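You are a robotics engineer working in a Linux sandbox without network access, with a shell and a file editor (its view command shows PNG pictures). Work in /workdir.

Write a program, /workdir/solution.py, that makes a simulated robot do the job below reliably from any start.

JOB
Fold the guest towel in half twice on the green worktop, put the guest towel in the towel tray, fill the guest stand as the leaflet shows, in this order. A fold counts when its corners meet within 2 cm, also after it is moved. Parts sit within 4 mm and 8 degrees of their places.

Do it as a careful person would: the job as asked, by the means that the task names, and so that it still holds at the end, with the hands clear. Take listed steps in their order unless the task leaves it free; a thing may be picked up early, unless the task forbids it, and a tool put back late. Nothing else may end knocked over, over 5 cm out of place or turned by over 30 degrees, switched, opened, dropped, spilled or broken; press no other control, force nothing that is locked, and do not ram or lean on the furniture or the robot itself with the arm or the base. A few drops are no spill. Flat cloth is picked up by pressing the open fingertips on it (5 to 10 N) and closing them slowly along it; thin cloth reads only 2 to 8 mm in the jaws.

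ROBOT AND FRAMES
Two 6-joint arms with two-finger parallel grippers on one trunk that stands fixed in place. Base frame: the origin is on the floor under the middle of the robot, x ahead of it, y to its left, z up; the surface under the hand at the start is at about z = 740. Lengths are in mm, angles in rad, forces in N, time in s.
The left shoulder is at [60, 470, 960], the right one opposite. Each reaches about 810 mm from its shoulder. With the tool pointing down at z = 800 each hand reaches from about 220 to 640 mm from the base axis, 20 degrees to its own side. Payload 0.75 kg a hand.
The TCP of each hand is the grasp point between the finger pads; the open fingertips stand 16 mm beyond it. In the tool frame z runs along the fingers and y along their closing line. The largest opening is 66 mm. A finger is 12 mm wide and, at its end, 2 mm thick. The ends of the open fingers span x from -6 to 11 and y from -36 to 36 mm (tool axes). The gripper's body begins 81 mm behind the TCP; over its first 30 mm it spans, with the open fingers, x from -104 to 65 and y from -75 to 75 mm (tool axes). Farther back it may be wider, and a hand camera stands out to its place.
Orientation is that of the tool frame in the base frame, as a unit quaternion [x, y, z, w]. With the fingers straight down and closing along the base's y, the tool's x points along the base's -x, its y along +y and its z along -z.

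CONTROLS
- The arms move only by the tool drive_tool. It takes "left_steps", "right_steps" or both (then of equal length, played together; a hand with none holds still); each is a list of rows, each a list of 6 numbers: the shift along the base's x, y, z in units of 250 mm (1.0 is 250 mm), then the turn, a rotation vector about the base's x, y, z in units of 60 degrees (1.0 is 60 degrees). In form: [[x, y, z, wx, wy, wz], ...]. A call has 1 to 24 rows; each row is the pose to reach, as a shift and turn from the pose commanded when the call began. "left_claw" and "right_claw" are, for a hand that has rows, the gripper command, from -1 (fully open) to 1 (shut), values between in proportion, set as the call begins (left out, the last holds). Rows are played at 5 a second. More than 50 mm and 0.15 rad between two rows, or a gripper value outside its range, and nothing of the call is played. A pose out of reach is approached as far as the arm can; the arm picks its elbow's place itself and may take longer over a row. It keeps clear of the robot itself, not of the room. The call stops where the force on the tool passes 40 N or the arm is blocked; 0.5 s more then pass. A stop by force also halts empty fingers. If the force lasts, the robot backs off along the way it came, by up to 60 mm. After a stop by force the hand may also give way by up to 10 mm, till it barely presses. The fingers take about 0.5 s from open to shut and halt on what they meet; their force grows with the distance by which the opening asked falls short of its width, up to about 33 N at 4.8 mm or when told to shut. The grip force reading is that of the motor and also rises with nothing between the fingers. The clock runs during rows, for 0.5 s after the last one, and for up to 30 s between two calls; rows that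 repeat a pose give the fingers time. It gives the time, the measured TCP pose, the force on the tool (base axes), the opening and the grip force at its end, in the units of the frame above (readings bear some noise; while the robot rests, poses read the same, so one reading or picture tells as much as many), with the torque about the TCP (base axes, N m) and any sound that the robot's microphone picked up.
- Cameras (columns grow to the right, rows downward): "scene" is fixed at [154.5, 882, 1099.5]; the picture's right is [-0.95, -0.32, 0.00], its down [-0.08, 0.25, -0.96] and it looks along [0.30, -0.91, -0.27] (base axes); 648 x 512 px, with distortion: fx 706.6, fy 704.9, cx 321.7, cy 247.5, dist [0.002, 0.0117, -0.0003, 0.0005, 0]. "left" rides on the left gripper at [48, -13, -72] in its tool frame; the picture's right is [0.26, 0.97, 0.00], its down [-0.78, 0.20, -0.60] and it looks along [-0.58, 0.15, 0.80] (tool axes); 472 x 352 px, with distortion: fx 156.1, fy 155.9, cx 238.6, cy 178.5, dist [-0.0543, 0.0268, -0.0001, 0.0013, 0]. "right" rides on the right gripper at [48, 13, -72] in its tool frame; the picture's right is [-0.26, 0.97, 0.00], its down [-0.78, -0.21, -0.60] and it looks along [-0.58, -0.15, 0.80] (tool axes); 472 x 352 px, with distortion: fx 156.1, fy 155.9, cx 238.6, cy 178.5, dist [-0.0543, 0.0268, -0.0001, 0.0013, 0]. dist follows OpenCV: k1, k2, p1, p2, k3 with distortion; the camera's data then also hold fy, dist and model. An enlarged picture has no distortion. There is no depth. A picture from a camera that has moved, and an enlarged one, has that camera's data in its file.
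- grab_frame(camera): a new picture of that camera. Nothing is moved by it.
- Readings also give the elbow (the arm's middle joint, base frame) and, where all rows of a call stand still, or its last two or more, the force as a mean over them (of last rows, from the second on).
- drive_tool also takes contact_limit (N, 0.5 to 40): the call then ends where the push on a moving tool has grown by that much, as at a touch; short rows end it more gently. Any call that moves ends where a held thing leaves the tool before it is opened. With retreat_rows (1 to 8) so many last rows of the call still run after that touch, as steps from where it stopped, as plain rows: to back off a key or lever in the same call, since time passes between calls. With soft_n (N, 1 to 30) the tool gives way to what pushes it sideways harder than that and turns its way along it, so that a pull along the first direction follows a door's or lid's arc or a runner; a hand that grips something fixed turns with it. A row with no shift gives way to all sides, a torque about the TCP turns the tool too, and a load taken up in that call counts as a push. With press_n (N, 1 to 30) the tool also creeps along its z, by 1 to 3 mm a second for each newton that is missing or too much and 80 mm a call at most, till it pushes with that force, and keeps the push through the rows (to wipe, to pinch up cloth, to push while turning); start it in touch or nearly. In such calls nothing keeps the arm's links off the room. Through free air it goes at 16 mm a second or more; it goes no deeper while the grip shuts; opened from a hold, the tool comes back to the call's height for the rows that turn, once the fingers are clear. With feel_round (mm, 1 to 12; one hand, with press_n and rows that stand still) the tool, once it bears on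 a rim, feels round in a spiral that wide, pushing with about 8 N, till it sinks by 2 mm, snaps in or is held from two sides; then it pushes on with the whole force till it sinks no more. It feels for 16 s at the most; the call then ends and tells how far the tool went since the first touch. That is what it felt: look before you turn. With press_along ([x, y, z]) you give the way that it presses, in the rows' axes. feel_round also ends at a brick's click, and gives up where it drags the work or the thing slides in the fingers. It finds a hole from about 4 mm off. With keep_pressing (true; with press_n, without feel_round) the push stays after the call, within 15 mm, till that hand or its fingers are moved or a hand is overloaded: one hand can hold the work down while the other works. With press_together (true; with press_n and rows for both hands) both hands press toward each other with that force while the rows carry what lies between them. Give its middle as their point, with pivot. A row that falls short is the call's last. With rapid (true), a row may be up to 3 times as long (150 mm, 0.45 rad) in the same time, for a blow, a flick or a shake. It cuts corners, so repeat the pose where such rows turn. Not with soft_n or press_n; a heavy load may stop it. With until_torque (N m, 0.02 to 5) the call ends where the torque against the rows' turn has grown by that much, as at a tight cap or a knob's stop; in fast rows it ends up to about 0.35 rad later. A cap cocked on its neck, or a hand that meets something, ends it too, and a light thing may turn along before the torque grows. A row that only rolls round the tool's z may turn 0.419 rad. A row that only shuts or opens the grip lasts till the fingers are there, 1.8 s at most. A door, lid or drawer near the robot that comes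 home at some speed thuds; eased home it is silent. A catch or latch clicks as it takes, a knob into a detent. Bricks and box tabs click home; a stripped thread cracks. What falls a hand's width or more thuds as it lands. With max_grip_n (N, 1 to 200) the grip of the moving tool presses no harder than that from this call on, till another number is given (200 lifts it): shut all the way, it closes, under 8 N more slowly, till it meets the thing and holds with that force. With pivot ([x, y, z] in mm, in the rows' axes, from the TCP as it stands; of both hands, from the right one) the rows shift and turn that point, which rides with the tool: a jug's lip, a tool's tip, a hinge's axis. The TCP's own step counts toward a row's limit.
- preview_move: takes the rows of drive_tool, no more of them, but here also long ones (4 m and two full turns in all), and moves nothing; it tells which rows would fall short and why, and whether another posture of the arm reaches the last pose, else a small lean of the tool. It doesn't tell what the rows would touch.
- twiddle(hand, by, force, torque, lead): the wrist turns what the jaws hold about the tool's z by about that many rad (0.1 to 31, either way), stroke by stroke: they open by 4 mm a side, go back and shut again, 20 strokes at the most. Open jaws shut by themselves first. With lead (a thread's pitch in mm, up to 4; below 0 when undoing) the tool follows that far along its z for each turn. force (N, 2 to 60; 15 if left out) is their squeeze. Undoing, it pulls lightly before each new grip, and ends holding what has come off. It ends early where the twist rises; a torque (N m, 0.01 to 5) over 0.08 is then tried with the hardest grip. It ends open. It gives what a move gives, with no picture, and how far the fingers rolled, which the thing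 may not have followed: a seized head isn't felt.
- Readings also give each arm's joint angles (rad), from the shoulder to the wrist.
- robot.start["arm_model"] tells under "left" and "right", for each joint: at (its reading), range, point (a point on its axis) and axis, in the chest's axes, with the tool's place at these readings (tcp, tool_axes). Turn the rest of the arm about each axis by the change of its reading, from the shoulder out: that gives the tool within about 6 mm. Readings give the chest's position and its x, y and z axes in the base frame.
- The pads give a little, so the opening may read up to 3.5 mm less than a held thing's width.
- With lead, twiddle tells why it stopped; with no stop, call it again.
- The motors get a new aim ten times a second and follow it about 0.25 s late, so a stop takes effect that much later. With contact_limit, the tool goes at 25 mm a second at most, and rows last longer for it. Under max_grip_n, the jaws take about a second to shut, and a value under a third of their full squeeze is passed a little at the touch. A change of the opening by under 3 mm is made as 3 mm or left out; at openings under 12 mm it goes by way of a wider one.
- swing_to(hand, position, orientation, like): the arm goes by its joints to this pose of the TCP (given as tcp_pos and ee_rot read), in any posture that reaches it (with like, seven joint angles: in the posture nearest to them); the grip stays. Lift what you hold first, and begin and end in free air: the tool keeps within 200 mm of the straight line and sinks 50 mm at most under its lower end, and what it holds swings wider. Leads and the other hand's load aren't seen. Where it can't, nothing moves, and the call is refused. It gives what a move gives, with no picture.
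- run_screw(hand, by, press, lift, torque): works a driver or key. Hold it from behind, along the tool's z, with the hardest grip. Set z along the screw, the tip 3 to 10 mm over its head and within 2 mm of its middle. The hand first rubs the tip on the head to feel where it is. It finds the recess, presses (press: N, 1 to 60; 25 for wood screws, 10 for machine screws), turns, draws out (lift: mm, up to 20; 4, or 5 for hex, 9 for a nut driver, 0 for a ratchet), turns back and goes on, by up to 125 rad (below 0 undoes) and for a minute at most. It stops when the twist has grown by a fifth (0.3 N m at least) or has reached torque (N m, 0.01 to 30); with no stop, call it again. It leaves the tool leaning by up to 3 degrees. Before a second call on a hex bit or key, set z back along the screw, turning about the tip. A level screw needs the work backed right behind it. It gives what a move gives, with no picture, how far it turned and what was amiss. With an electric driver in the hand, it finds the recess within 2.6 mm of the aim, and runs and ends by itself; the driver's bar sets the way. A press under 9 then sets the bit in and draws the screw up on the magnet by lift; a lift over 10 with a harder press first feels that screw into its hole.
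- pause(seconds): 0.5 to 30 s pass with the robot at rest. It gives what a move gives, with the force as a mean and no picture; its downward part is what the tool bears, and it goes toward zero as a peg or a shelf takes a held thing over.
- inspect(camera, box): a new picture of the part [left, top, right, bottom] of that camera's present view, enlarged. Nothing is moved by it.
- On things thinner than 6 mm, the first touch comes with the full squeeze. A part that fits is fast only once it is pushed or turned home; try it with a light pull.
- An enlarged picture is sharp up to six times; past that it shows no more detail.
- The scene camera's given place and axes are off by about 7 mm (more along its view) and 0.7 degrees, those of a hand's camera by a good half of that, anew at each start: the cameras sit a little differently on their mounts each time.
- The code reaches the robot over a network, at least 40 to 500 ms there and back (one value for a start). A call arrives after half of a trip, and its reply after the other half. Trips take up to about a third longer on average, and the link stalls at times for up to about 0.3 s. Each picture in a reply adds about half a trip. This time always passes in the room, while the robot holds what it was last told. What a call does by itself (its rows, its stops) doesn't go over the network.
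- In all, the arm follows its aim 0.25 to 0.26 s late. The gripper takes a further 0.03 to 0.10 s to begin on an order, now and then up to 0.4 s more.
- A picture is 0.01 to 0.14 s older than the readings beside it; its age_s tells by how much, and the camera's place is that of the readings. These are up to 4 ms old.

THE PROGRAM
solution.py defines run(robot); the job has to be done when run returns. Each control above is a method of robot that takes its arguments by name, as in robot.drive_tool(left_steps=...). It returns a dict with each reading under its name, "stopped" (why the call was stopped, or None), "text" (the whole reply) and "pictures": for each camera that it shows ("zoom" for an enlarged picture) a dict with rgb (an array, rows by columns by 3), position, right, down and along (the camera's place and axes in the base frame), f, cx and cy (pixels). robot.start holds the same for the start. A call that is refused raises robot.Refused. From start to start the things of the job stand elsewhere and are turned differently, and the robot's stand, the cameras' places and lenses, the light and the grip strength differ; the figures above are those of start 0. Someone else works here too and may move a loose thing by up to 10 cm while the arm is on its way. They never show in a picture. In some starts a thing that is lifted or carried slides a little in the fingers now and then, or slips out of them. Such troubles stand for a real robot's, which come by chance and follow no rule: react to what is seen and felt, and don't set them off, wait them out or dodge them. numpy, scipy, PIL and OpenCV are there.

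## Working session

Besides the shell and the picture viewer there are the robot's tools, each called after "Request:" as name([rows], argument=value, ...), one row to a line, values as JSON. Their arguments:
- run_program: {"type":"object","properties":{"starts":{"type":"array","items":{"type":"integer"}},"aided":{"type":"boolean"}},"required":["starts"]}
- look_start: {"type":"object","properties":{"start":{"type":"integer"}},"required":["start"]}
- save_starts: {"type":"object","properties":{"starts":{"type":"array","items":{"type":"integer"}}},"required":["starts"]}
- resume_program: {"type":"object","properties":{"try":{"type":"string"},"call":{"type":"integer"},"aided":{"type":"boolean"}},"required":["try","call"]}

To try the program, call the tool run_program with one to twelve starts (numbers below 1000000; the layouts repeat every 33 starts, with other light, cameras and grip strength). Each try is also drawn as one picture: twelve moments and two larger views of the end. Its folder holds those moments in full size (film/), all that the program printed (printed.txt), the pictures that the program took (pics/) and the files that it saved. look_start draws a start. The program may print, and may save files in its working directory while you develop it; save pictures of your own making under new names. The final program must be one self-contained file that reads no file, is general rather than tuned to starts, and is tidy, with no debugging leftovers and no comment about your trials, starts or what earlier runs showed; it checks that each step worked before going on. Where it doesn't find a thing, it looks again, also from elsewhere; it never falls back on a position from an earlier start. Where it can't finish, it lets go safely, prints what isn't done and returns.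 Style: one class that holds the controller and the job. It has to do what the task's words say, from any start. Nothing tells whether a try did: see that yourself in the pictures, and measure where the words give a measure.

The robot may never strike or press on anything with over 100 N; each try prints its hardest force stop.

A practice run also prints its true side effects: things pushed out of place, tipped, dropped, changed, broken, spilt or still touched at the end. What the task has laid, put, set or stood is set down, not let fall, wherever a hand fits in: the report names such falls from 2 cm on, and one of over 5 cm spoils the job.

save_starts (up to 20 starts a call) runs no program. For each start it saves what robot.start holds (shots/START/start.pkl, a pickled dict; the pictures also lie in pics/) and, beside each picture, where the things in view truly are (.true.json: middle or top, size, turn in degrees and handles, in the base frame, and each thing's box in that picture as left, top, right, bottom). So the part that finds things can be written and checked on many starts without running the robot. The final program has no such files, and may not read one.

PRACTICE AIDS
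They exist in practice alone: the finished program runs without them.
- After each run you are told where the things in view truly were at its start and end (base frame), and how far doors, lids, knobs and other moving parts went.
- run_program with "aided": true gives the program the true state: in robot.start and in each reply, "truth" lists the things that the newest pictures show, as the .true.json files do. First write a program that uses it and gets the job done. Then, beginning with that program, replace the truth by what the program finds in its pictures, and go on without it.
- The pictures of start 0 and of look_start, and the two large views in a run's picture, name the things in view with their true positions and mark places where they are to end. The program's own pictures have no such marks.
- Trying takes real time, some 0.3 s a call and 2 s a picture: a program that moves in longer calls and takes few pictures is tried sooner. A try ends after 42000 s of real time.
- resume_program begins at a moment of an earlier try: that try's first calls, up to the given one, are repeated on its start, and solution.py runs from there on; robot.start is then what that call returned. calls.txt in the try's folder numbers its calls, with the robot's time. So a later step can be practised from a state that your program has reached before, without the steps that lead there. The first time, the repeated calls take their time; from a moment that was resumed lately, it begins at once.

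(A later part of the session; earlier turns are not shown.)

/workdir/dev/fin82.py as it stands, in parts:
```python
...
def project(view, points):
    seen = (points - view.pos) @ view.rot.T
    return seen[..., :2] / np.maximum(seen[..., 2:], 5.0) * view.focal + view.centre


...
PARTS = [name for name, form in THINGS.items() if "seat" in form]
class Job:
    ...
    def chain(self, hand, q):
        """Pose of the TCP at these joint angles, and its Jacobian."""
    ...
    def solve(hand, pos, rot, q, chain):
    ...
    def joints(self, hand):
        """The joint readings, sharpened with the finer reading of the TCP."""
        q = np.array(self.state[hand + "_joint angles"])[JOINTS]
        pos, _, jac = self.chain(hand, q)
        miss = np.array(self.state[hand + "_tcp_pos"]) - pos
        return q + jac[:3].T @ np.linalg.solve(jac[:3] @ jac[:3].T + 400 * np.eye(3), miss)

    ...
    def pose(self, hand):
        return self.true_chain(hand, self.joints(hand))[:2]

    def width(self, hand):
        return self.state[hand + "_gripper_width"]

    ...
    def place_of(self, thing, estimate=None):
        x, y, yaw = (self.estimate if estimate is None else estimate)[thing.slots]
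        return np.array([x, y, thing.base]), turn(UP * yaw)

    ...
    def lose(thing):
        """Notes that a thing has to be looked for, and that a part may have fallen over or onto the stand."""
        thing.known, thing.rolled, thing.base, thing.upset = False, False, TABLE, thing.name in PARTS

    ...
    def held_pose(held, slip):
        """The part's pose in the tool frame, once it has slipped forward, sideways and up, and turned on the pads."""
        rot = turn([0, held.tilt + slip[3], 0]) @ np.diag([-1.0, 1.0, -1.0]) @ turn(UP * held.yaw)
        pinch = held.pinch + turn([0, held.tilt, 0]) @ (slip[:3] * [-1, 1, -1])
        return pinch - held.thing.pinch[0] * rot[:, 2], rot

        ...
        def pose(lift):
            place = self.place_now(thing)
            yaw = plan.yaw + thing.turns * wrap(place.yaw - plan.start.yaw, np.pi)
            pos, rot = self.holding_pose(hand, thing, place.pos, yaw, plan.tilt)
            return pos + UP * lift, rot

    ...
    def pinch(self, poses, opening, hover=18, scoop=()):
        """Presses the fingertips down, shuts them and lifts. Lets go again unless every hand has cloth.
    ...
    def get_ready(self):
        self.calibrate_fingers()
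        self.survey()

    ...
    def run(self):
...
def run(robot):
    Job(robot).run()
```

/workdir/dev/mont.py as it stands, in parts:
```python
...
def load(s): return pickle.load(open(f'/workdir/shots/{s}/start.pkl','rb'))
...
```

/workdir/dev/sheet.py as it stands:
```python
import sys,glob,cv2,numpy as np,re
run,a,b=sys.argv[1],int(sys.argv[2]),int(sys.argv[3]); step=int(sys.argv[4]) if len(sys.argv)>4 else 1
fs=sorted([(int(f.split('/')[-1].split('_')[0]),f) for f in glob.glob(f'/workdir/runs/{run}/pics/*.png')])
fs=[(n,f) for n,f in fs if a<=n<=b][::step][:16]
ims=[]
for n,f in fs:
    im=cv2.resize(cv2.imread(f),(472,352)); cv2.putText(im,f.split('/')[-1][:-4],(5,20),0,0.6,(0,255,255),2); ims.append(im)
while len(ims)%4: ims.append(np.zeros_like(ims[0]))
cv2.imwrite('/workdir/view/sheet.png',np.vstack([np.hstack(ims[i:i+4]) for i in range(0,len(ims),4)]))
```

View /workdir/view/sheet.png

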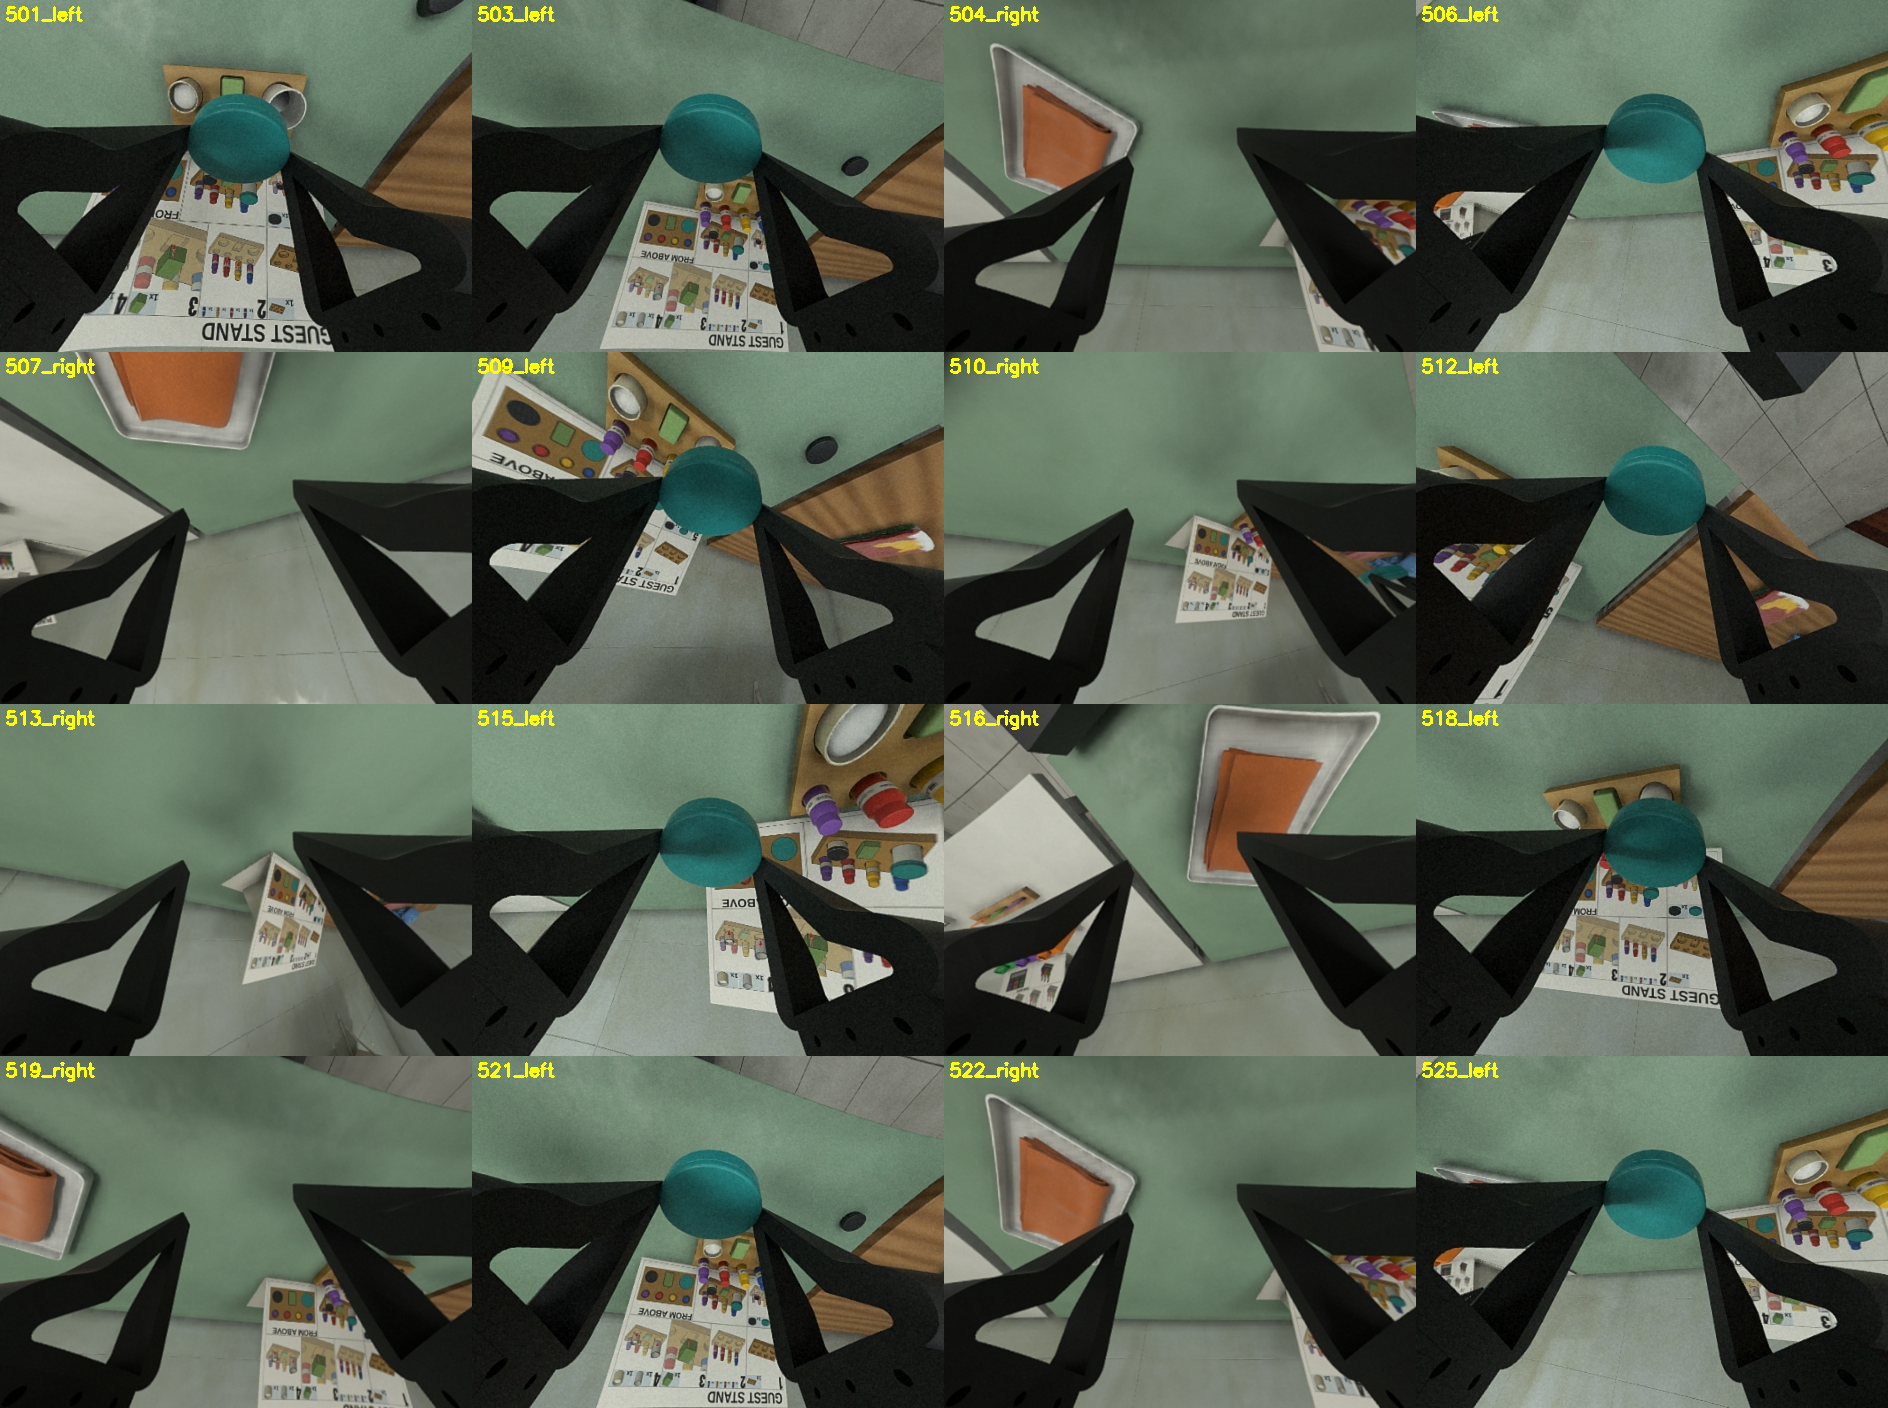

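```bash
cd /workdir; ls runs/082_start361/pics/*.png | sed 's/.*\///' | sort -n | awk -F_ '$1>440 && $1<505' | tr '\n' ' '; python3 dev/sheet.py 082_start361 480 503; cp view/sheet.png view/sheet_a.png; cat runs/082_start361/pics/501_left.json; echo; ls runs/082_start357/pics/*.png | sed 's/.*\///' | sort -n | awk -F_ '$1>400 && $1<800' | sed 's/.png//;s/_left/L/;s/_right/R/' | tr '\n' ' '
```

```text
441_left.png 444_left.png 450_left.png 452_left.png 455_left.png 464_left.png 466_left.png 468_left.png 475_left.png 477_left.png 479_left.png 488_left.png 490_left.png 492_left.png 499_left.png 501_left.png 503_left.png 504_right.png {"position": [467.9, 343.7, 1030.5], "right": [0.0284, 0.9993, 0.0246], "down": [0.7861, -0.0376, 0.6168], "along": [0.6174, 0.0018, -0.7867], "f": 156.1, "cx": 238.6, "cy": 178.5, "fy": 155.9, "dist": [-0.0543, 0.0268, -0.0001, 0.0013, 0], "model": "radial", "age_s": 0.035}
402L 404L 414L 416L 418L 426L 428L 430L 437L 439L 441L 446L 448L 451L 461L 463L 465L 472L 474L 476L 485L 488L 490L 496L 498L 500L 501R 503L 504R 506L 508L 510L 511R 514L 516L 518L 519R 521L 523L 525L 526R 528L 530L 532L 533R 535L 540L 541R 544L 546L 552L 554L 556L 563L 564L 571L 573L 581L 584L 591L 593L 598L 601L 608L 611L 618L 620L 627L 629L 636L 638L 645L 647L 654L 656L 658L 666L 668L 670L 674L 677L 684L 686L 693L 696L 703L 706L 711L 713L 719L 721L 728L 730L 737L 739L 746L 749L 757L 759L 767L 769L 771L 778L 780L 782L 789L 791L 795L 797L 
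```

View /workdir/view/sheet_a.png

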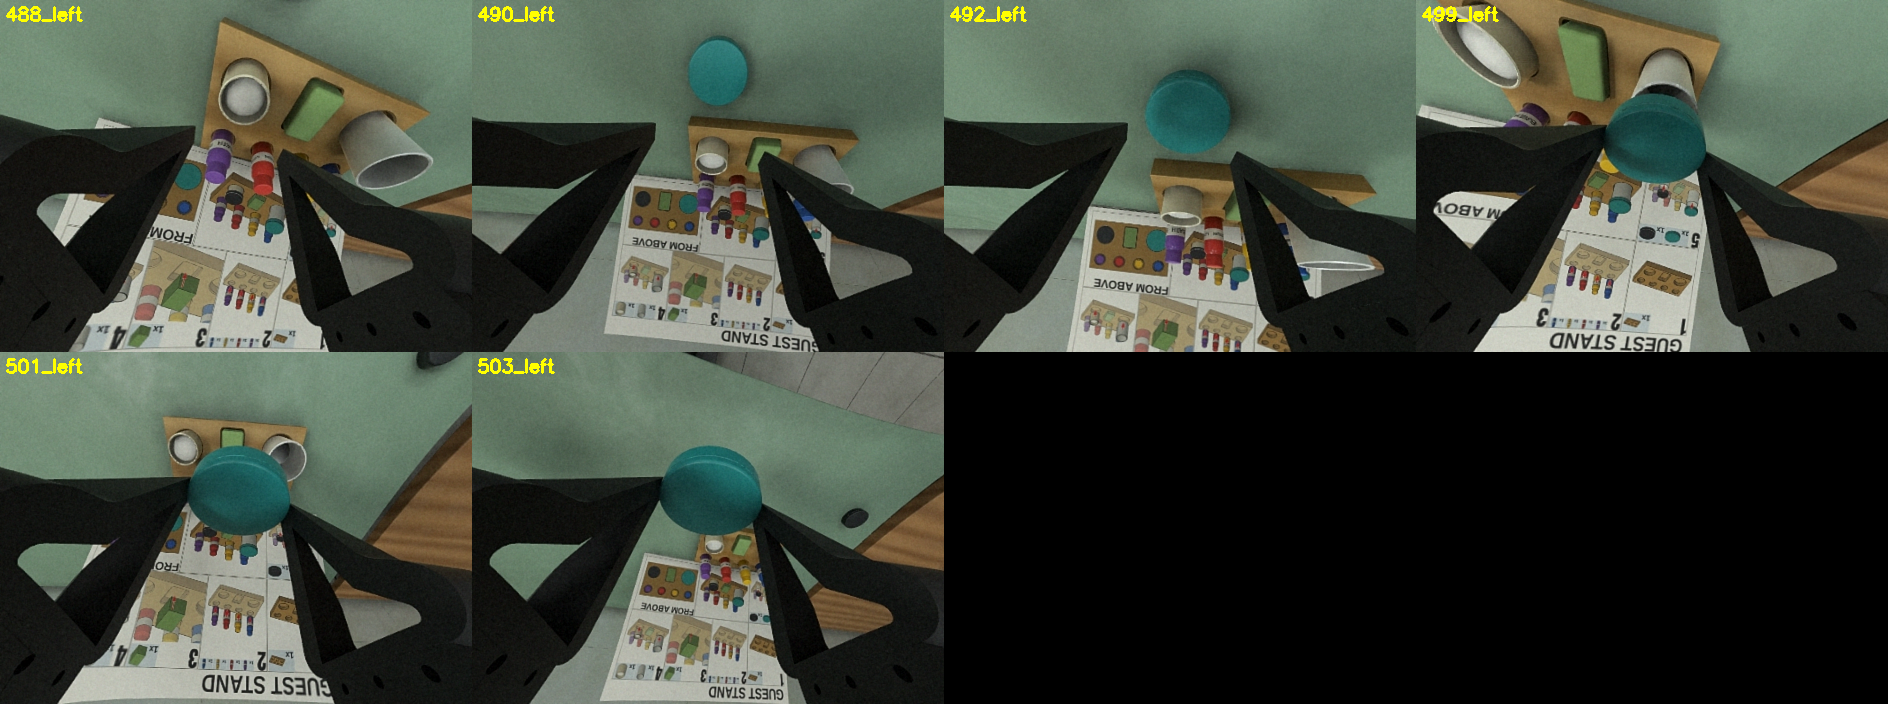

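```bash
cd /workdir; python3 dev/sheet.py 082_start357 485 521; cp view/sheet.png view/sheet_a.png;  ls runs/082_start381/pics/*.png | sed 's/.*\///' | sort -n | sed 's/.png//;s/_left/L/;s/_right/R/;s/_zoom/Z/;s/_scene/S/' | tr '\n' ' '
```

```text
000L 000R 000S 001Z 002Z 004Z 005Z 008S 009L 010R 013L 014R 016L 018R 020L 022R 026L 028L 038L 040L 049L 053R 056R 065R 067R 075R 079L 082L 092L 094L 102L 105L 107L 109L 112L 114L 116L 119L 121L 123L 126L 128L 130L 133L 135L 137L 140L 142L 144L 146L 149L 151L 153L 155L 158L 160L 162L 164L 167L 169L 171L 173L 175L 178L 180L 182L 184L 187L 189L 198L 200L 207L 210L 212L 218L 220L 228L 232R 234R 242R 245R 252R 254R 256R 265R 267R 275R 277R 289L 291L 293L 295L 304R 306R 308R 310R 320R 337L 338R 342L 343R 356L 357R 360L 361R 365R 367L 368R 371L 372R 387R 389R 393R 395L 396R 399R 413R 420R 423L 425L 431L 433L 436L 446L 448L 450L 457L 459L 461L 471L 473L 475L 482L 484L 486L 495L 498L 500L 508L 510L 516L 519R 521R 528R 530R 533R 542R 544R 546R 548R 551R 553R 562R 564R 570R 574L 576L 585L 587L 589L 594L 597L 606L 608L 610L 616L 618L 622L 631L 633L 635L 642L 644L 647L 656L 660R 662R 667R 669R 676R 679L 681L 689L 691L 693L 703L 706R 708R 715R 717R 719R 726R 729R 736R 740R 745R 747R 752R 755R 758R 760R 763R 769R 771R 774R 776R 778R 785R 788R 790R 794R 801R 803R 810R 813R 820R 823R 825R 828R 833R 835R 842R 844R 847R 856R 858R 861R 868R 870R 879R 882L 884L 
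```

View /workdir/view/sheet_a.png

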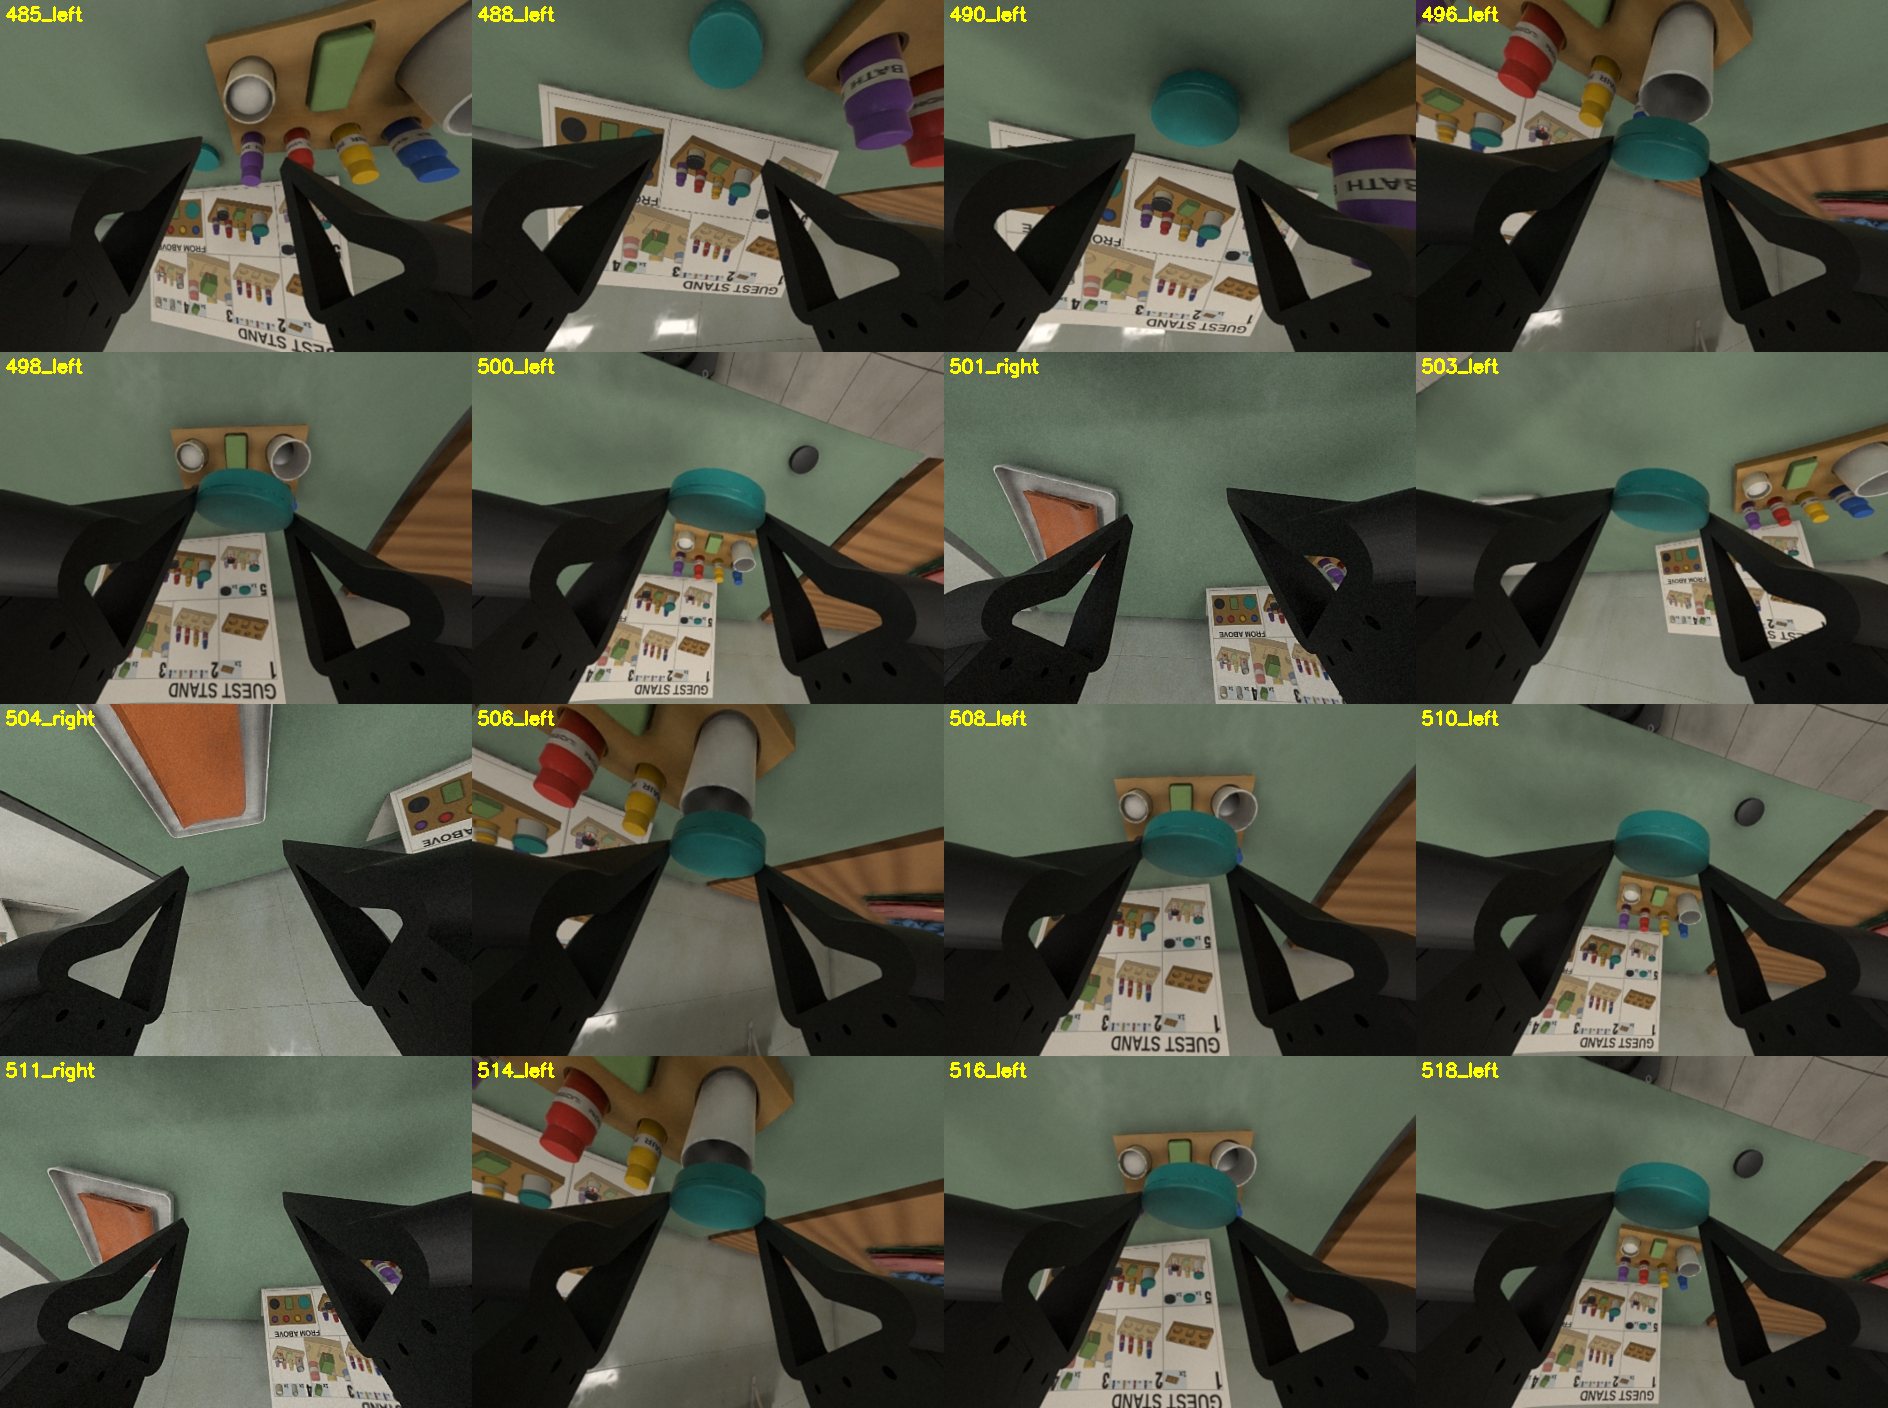

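Request:
save_starts(starts=[357,361,381])

```text
shots/357: start.pkl, pics/000_scene.true.json, pics/000_right.true.json, pics/000_left.true.json
shots/361: start.pkl, pics/000_scene.true.json, pics/000_right.true.json, pics/000_left.true.json
shots/381: start.pkl, pics/000_scene.true.json, pics/000_right.true.json, pics/000_left.true.json
```

```bash
cd /workdir; python3 dev/sheet.py 082_start357 552 625; cp view/sheet.png view/sheet_a.png; python3 dev/sheet.py 082_start381 100 134; python3 - <<'EOF'
import cv2
for n in ('sheet','sheet_a'):
    im=cv2.imread(f'/workdir/view/{n}.png'); cv2.imwrite(f'/workdir/view/{n}.png',im[:352*3 if n=='sheet_a' else 352*2])
EOF
```

```text
(no output)
```

View /workdir/view/sheet_a.png

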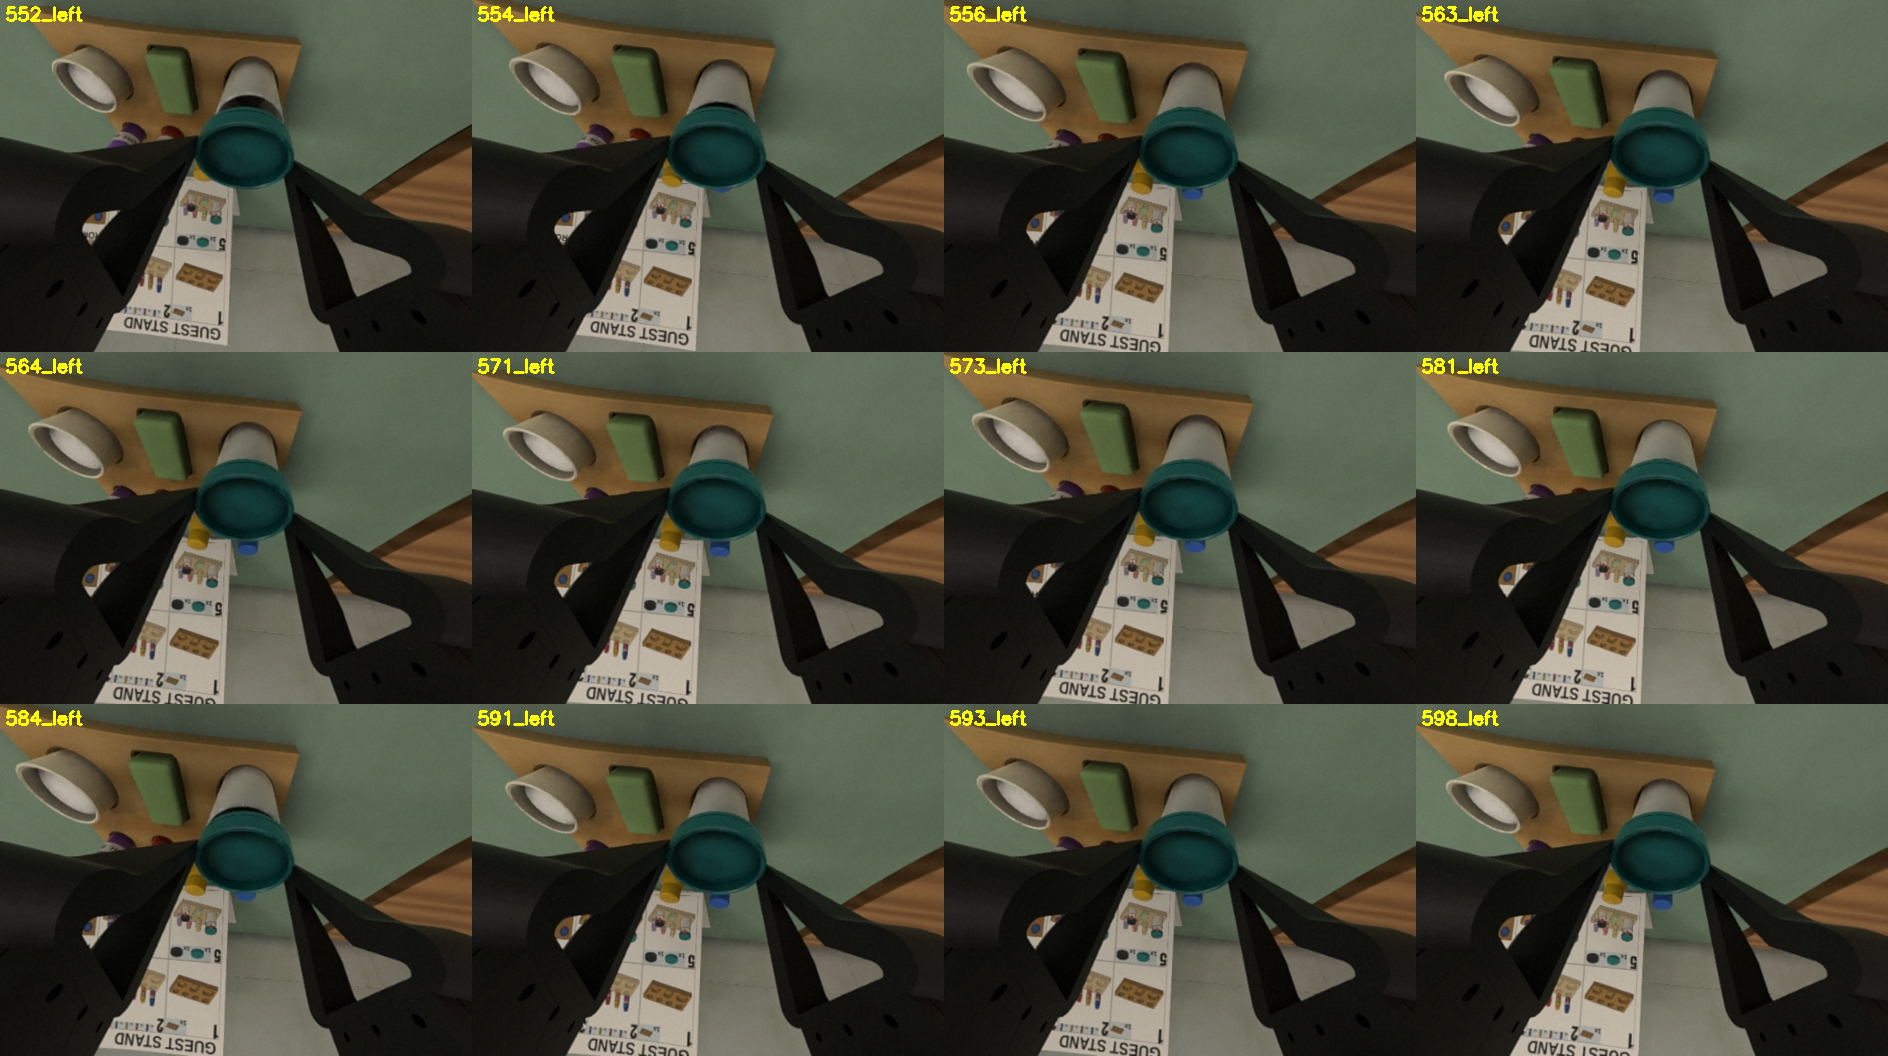

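View /workdir/view/sheet.png

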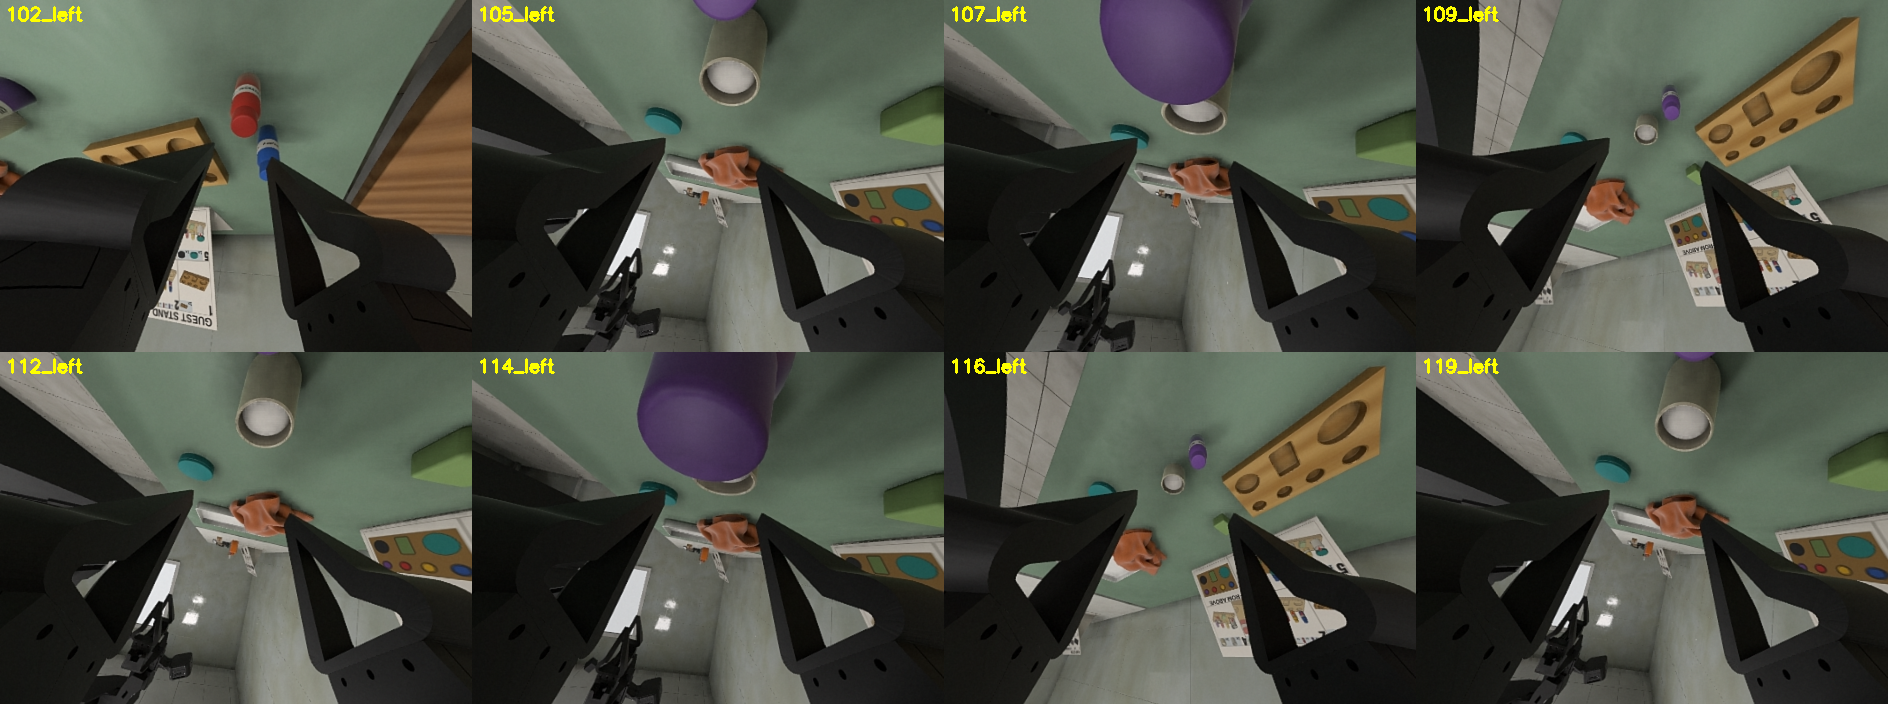

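```bash
cd /workdir/dev; cat > pr.py <<'EOF'
"""picture replay of an unaided run"""
import sys,glob,json,pickle,importlib.util,numpy as np,cv2,copy
from scipy.spatial.transform import Rotation
np.set_printoptions(suppress=True,precision=2,linewidth=200)
def module(sol):
    sp=importlib.util.spec_from_file_location('sol',sol); S=importlib.util.module_from_spec(sp); sp.loader.exec_module(S); return S
class Fake:
    Refused=KeyError
    def __init__(s,S,run):
        s.S=S; s.dir=f'/workdir/runs/{run}/pics'; s.start=pickle.load(open(f'/workdir/shots/{run.split("start")[1]}/start.pkl','rb'))
        s.files=sorted((int(f.split('/')[-1].split('_')[0]),f) for f in glob.glob(s.dir+'/*.png'))[3:]; s.i=0; s.log=[]
        s.state={k:copy.deepcopy(v) for k,v in s.start.items() if k!='pictures'}
        s.j=j=S.Job(s); j.state=s.state; s.mount={}
        for h in S.HANDS:
            p,r,_=j.chain(h,j.joints(h)); c=s.start['pictures'][h]
            s.mount[h]=((np.array(c['position'])-p)@r, np.array([c['right'],c['down'],c['along']])@r)
    def seek(s,n): s.i=next(i for i,(m,f) in enumerate(s.files) if m>=n)
    def pic(s):
        n,f=s.files[s.i]; s.i+=1; s.n=n; s.log=[0]*n
        return dict(json.load(open(f[:-3]+'json')),rgb=cv2.imread(f)[...,::-1].copy()),f
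    def place(s,h,c):
        j=s.j; rot=Rotation.from_matrix(np.array([c['right'],c['down'],c['along']]).T@s.mount[h][1]).as_matrix(); pos=np.array(c['position'])-rot@s.mount[h][0]
        q=np.array(s.start[h+'_joint angles'])[s.S.JOINTS]
        for _ in range(3): q=j.solve(h,pos,rot,q,j.chain)
        Q=np.zeros(7); Q[s.S.JOINTS]=q; s.state[h+'_joint angles']=Q; s.state[h+'_tcp_pos']=pos
    def drive_tool(s,**k):
        for h in s.S.HANDS:
            if h+'_claw' in k: s.state[h+'_gripper_width']=33*(1-k[h+'_claw'])
        return dict(s.state,text='',stopped=None)
    def grab_frame(s,camera):
        c,f=s.pic(); assert camera in f,(camera,f)
        if camera!='scene': s.place(camera,c)
        return dict(s.state,pictures={camera:c})
    def inspect(s,camera,box): return dict(s.state,pictures={'zoom':s.pic()[0]})
    def hold(s,h,name):
        S,j=s.S,s.j; c,_=s.pic(); s.i-=1; s.place(h,c); t=j.things[name]; s.state[h+'_gripper_width']=2*t.size[0]-2; j.state=s.state
        rot=j.pose(h)[1]; held=S.Bag(thing=t,side=0,tilt=np.arctan2(-rot[2,0],-rot[2,2]),yaw=np.pi/2,pinch=np.array([0,0,S.TIP-t.pinch[1]]),width=j.width(h),slip=np.zeros(5),misses=0)
        held.pos,held.rot=j.held_pose(held,held.slip); j.held[h]=held; t.known=t.seated=False
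    def look(s,search=True):
        j=s.j; h='left' if 'left' in s.files[s.i][1] else 'right'; sp=j.spot_all; got={}
        def spot_all(v,a,names):
            r=sp(v,a,names); got.update({k:w.copy() for k,w in r.items()}); return r
        j.spot_all=spot_all; v=j.look(h,s.S.THINGS if search else ()); del j.spot_all
        print(s.n,'spot',got.get('stand'),'est',j.estimate[j.things['stand'].slots],j.things['stand'].known,{k[:3]+k[-1]:'%d/%.2f/%.2f'%(len(e.points),e.share,e.fit) for k,e in v.fitted.items()})
        return v
    def draw(s,v,name):
        S,j=s.S,s.j; pal=np.array([(60,140,60),(220,220,220),(60,220,160),(160,160,0),(220,60,0),(180,40,150),(0,0,230),(0,120,255),(50,110,150),(0,230,230),(50,50,50),(0,0,0)],np.uint8)
        im=cv2.resize(pal[v.labels],None,fx=2,fy=2,interpolation=0)
        for n,e in v.fitted.items():
            for p in e.pixels: cv2.circle(im,tuple((p*2).astype(int)),2,(255,0,255),-1)
        t=j.things['stand']; pos,rot=j.place_of(t); cv2.polylines(im,[cv2.convexHull((2*S.project(v,pos+t.pieces[0]@rot.T)).astype(np.int32))],True,(255,255,0),1)
        cv2.imwrite(f'/workdir/view/{name}.png',im); return im
EOF
cat > pr1.py <<'EOF'
from pr import *
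S=module('/workdir/dev/cur.py'); ims=[]
for run,last,pic in(('082_start361',488,499),('082_start357',485,496)):
    x=Fake(S,run); j=x.j; j.get_ready(); print(run,x.n,j.estimate[j.things['stand'].slots])
    for n in S.PARTS[:7]: j.things[n].seated=True
    for n in S.PARTS[7:]: j.things[n].known=False
    x.seek(last)
    while x.files[x.i][0]<pic: x.look()
    x.hold('left','tumbler cover'); keep=copy.deepcopy((j.estimate,j.spread))
    ims.append(x.draw(x.look(False),'a')); j.estimate,j.spread=keep; x.i-=1
    ims.append(x.draw(x.look(),'a')); j.lose(j.things['stand'])
    for _ in range(6): x.look()
cv2.imwrite('/workdir/view/a.png',np.vstack([np.hstack(ims[:2])[:420],np.hstack(ims[2:])[:420]]))
EOF
(cat ../src/[0-8]*.py; cat tl.py) > cur.py; python3 pr1.py 2>&1 | cut -c1-330
```

```text
082_start361 21 [542.36 333.01  -1.65]
488 spot [545.29 331.71  -1.66] est [542.83 333.61  -1.65] True {'stad': '63/1.00/0.94', 'rede': '26/0.63/0.49', 'pure': '28/0.61/0.57', 'soap': '34/0.55/0.47', 'tumr': '73/0.85/0.50', 'cott': '51/0.82/0.76'}
490 spot [543.13 333.85  -1.66] est [543.46 333.86  -1.65] True {'stad': '61/0.98/0.97', 'rede': '22/0.65/0.53', 'pure': '13/0.43/0.43', 'soap': '26/0.90/0.86', 'tumr': '66/0.96/0.93', 'cott': '32/0.97/0.82'}
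492 spot None est [544.07 333.84  -1.65] True {'stad': '45/1.00/0.98', 'rede': '22/0.52/0.52', 'pure': '17/0.57/0.53', 'soap': '11/0.79/0.79', 'cott': '21/0.58/0.53', 'tumr': '89/1.00/0.98'}
499 spot None est [544.31 333.58  -1.65] True {'stad': '27/0.96/0.93', 'rede': '14/1.00/0.86', 'pure': '22/0.88/0.80', 'soap': '39/0.53/0.53', 'tumr': '36/0.78/0.72', 'cott': '50/0.71/0.60'}
499 spot None est [544.31 333.56  -1.65] True {'stad': '27/0.96/0.93', 'rede': '14/1.00/0.86', 'pure': '22/0.88/0.80', 'soap': '41/0.55/0.54', 'tumr': '36/0.78/0.72', 'cott': '50/0.69/0.58'}
501 spot None est [544.27 333.56  -1.65] False {'soap': '17/1.00/0.88', 'tumr': '26/0.84/0.77', 'cott': '24/0.65/0.27'}
503 spot None est [544.28 333.55  -1.65] False {'rede': '12/0.57/0.52', 'pure': '8/0.42/0.37', 'soap': '17/1.00/1.00', 'cott': '11/0.92/0.92', 'potd': '25/1.00/1.00'}
504 spot None est [544.28 333.55  -1.65] False {'tray': '43/0.63/0.57'}
506 spot None est [544.31 333.55  -1.65] False {'tray': '10/0.42/0.29', 'yele': '14/0.54/0.50', 'rede': '21/0.58/0.50', 'pure': '15/0.48/0.48', 'soap': '26/0.96/0.96', 'cott': '34/1.00/0.82'}
507 spot None est [544.31 333.55  -1.65] False {}
509 spot None est [544.31 333.55  -1.65] False {'rede': '17/0.57/0.43', 'pure': '20/0.62/0.59', 'soap': '32/0.91/0.89', 'tumr': '10/1.11/1.11', 'cott': '27/0.68/0.60', 'potd': '31/0.97/0.97'}
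082_start357 21 [554.98 260.91  -1.68]
485 spot [559.55 260.91  -1.66] est [556.26 261.27  -1.68] True {'stad': '36/0.95/0.92', 'blue': '64/0.93/0.83', 'yele': '52/0.91/0.75', 'rede': '24/0.75/0.59', 'pure': '34/0.76/0.76', 'soap': '46/0.55/0.53', 'cott': '50/0.83/0.72', 'tumr': '19/1.00/0.95'}
488 spot None est [556.33 261.53  -1.68] True {'rede': '12/0.86/0.86', 'pure': '57/0.88/0.75', 'tumr': '73/0.99/0.97'}
490 spot None est [556.42 261.77  -1.67] True {'stad': '14/0.82/0.82', 'pure': '35/0.88/0.82', 'tumr': '90/1.00/1.00'}
496 spot None est [556.43 261.74  -1.67] True {'yele': '25/0.41/0.33', 'rede': '31/0.41/0.37', 'pure': '9/1.00/1.00', 'soap': '12/1.00/1.00', 'tumr': '47/0.98/0.96'}
496 spot None est [556.46 261.7   -1.67] True {'yele': '27/0.44/0.38', 'rede': '33/0.43/0.39', 'pure': '9/1.00/1.00', 'soap': '12/1.00/1.00', 'tumr': '48/1.00/0.96'}
498 spot None est [556.44 261.68  -1.67] False {'soap': '24/0.92/0.85', 'tumr': '36/0.88/0.83', 'cott': '25/0.74/0.47'}
500 spot None est [556.45 261.69  -1.67] False {'blue': '11/0.92/0.92', 'yele': '15/0.79/0.63', 'rede': '13/0.59/0.50', 'pure': '15/0.75/0.75', 'soap': '15/1.00/1.00', 'tumr': '22/0.96/0.87', 'cott': '18/0.95/0.89', 'potd': '31/1.00/1.00'}
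501 spot None est [556.35 261.8   -1.67] False {'tray': '49/0.83/0.69', 'pure': '9/0.82/0.82'}
503 spot [556.61 260.32  -1.66] est [557.98 263.83  -1.67] True {'stad': '51/0.98/0.96', 'tray': '17/0.89/0.47', 'blue': '26/0.93/0.89', 'yele': '30/0.97/0.81', 'rede': '14/0.50/0.46', 'pure': '19/0.79/0.79', 'soap': '30/0.97/0.94', 'tumr': '25/0.89/0.79', 'cott': '24/1.00/0.83'}
504 spot None est [557.98 263.84  -1.67] True {'tray': '44/1.00/1.00'}
506 spot None est [558.02 263.86  -1.67] True {'soap': '14/0.93/0.87', 'tumr': '50/0.78/0.75'}
```

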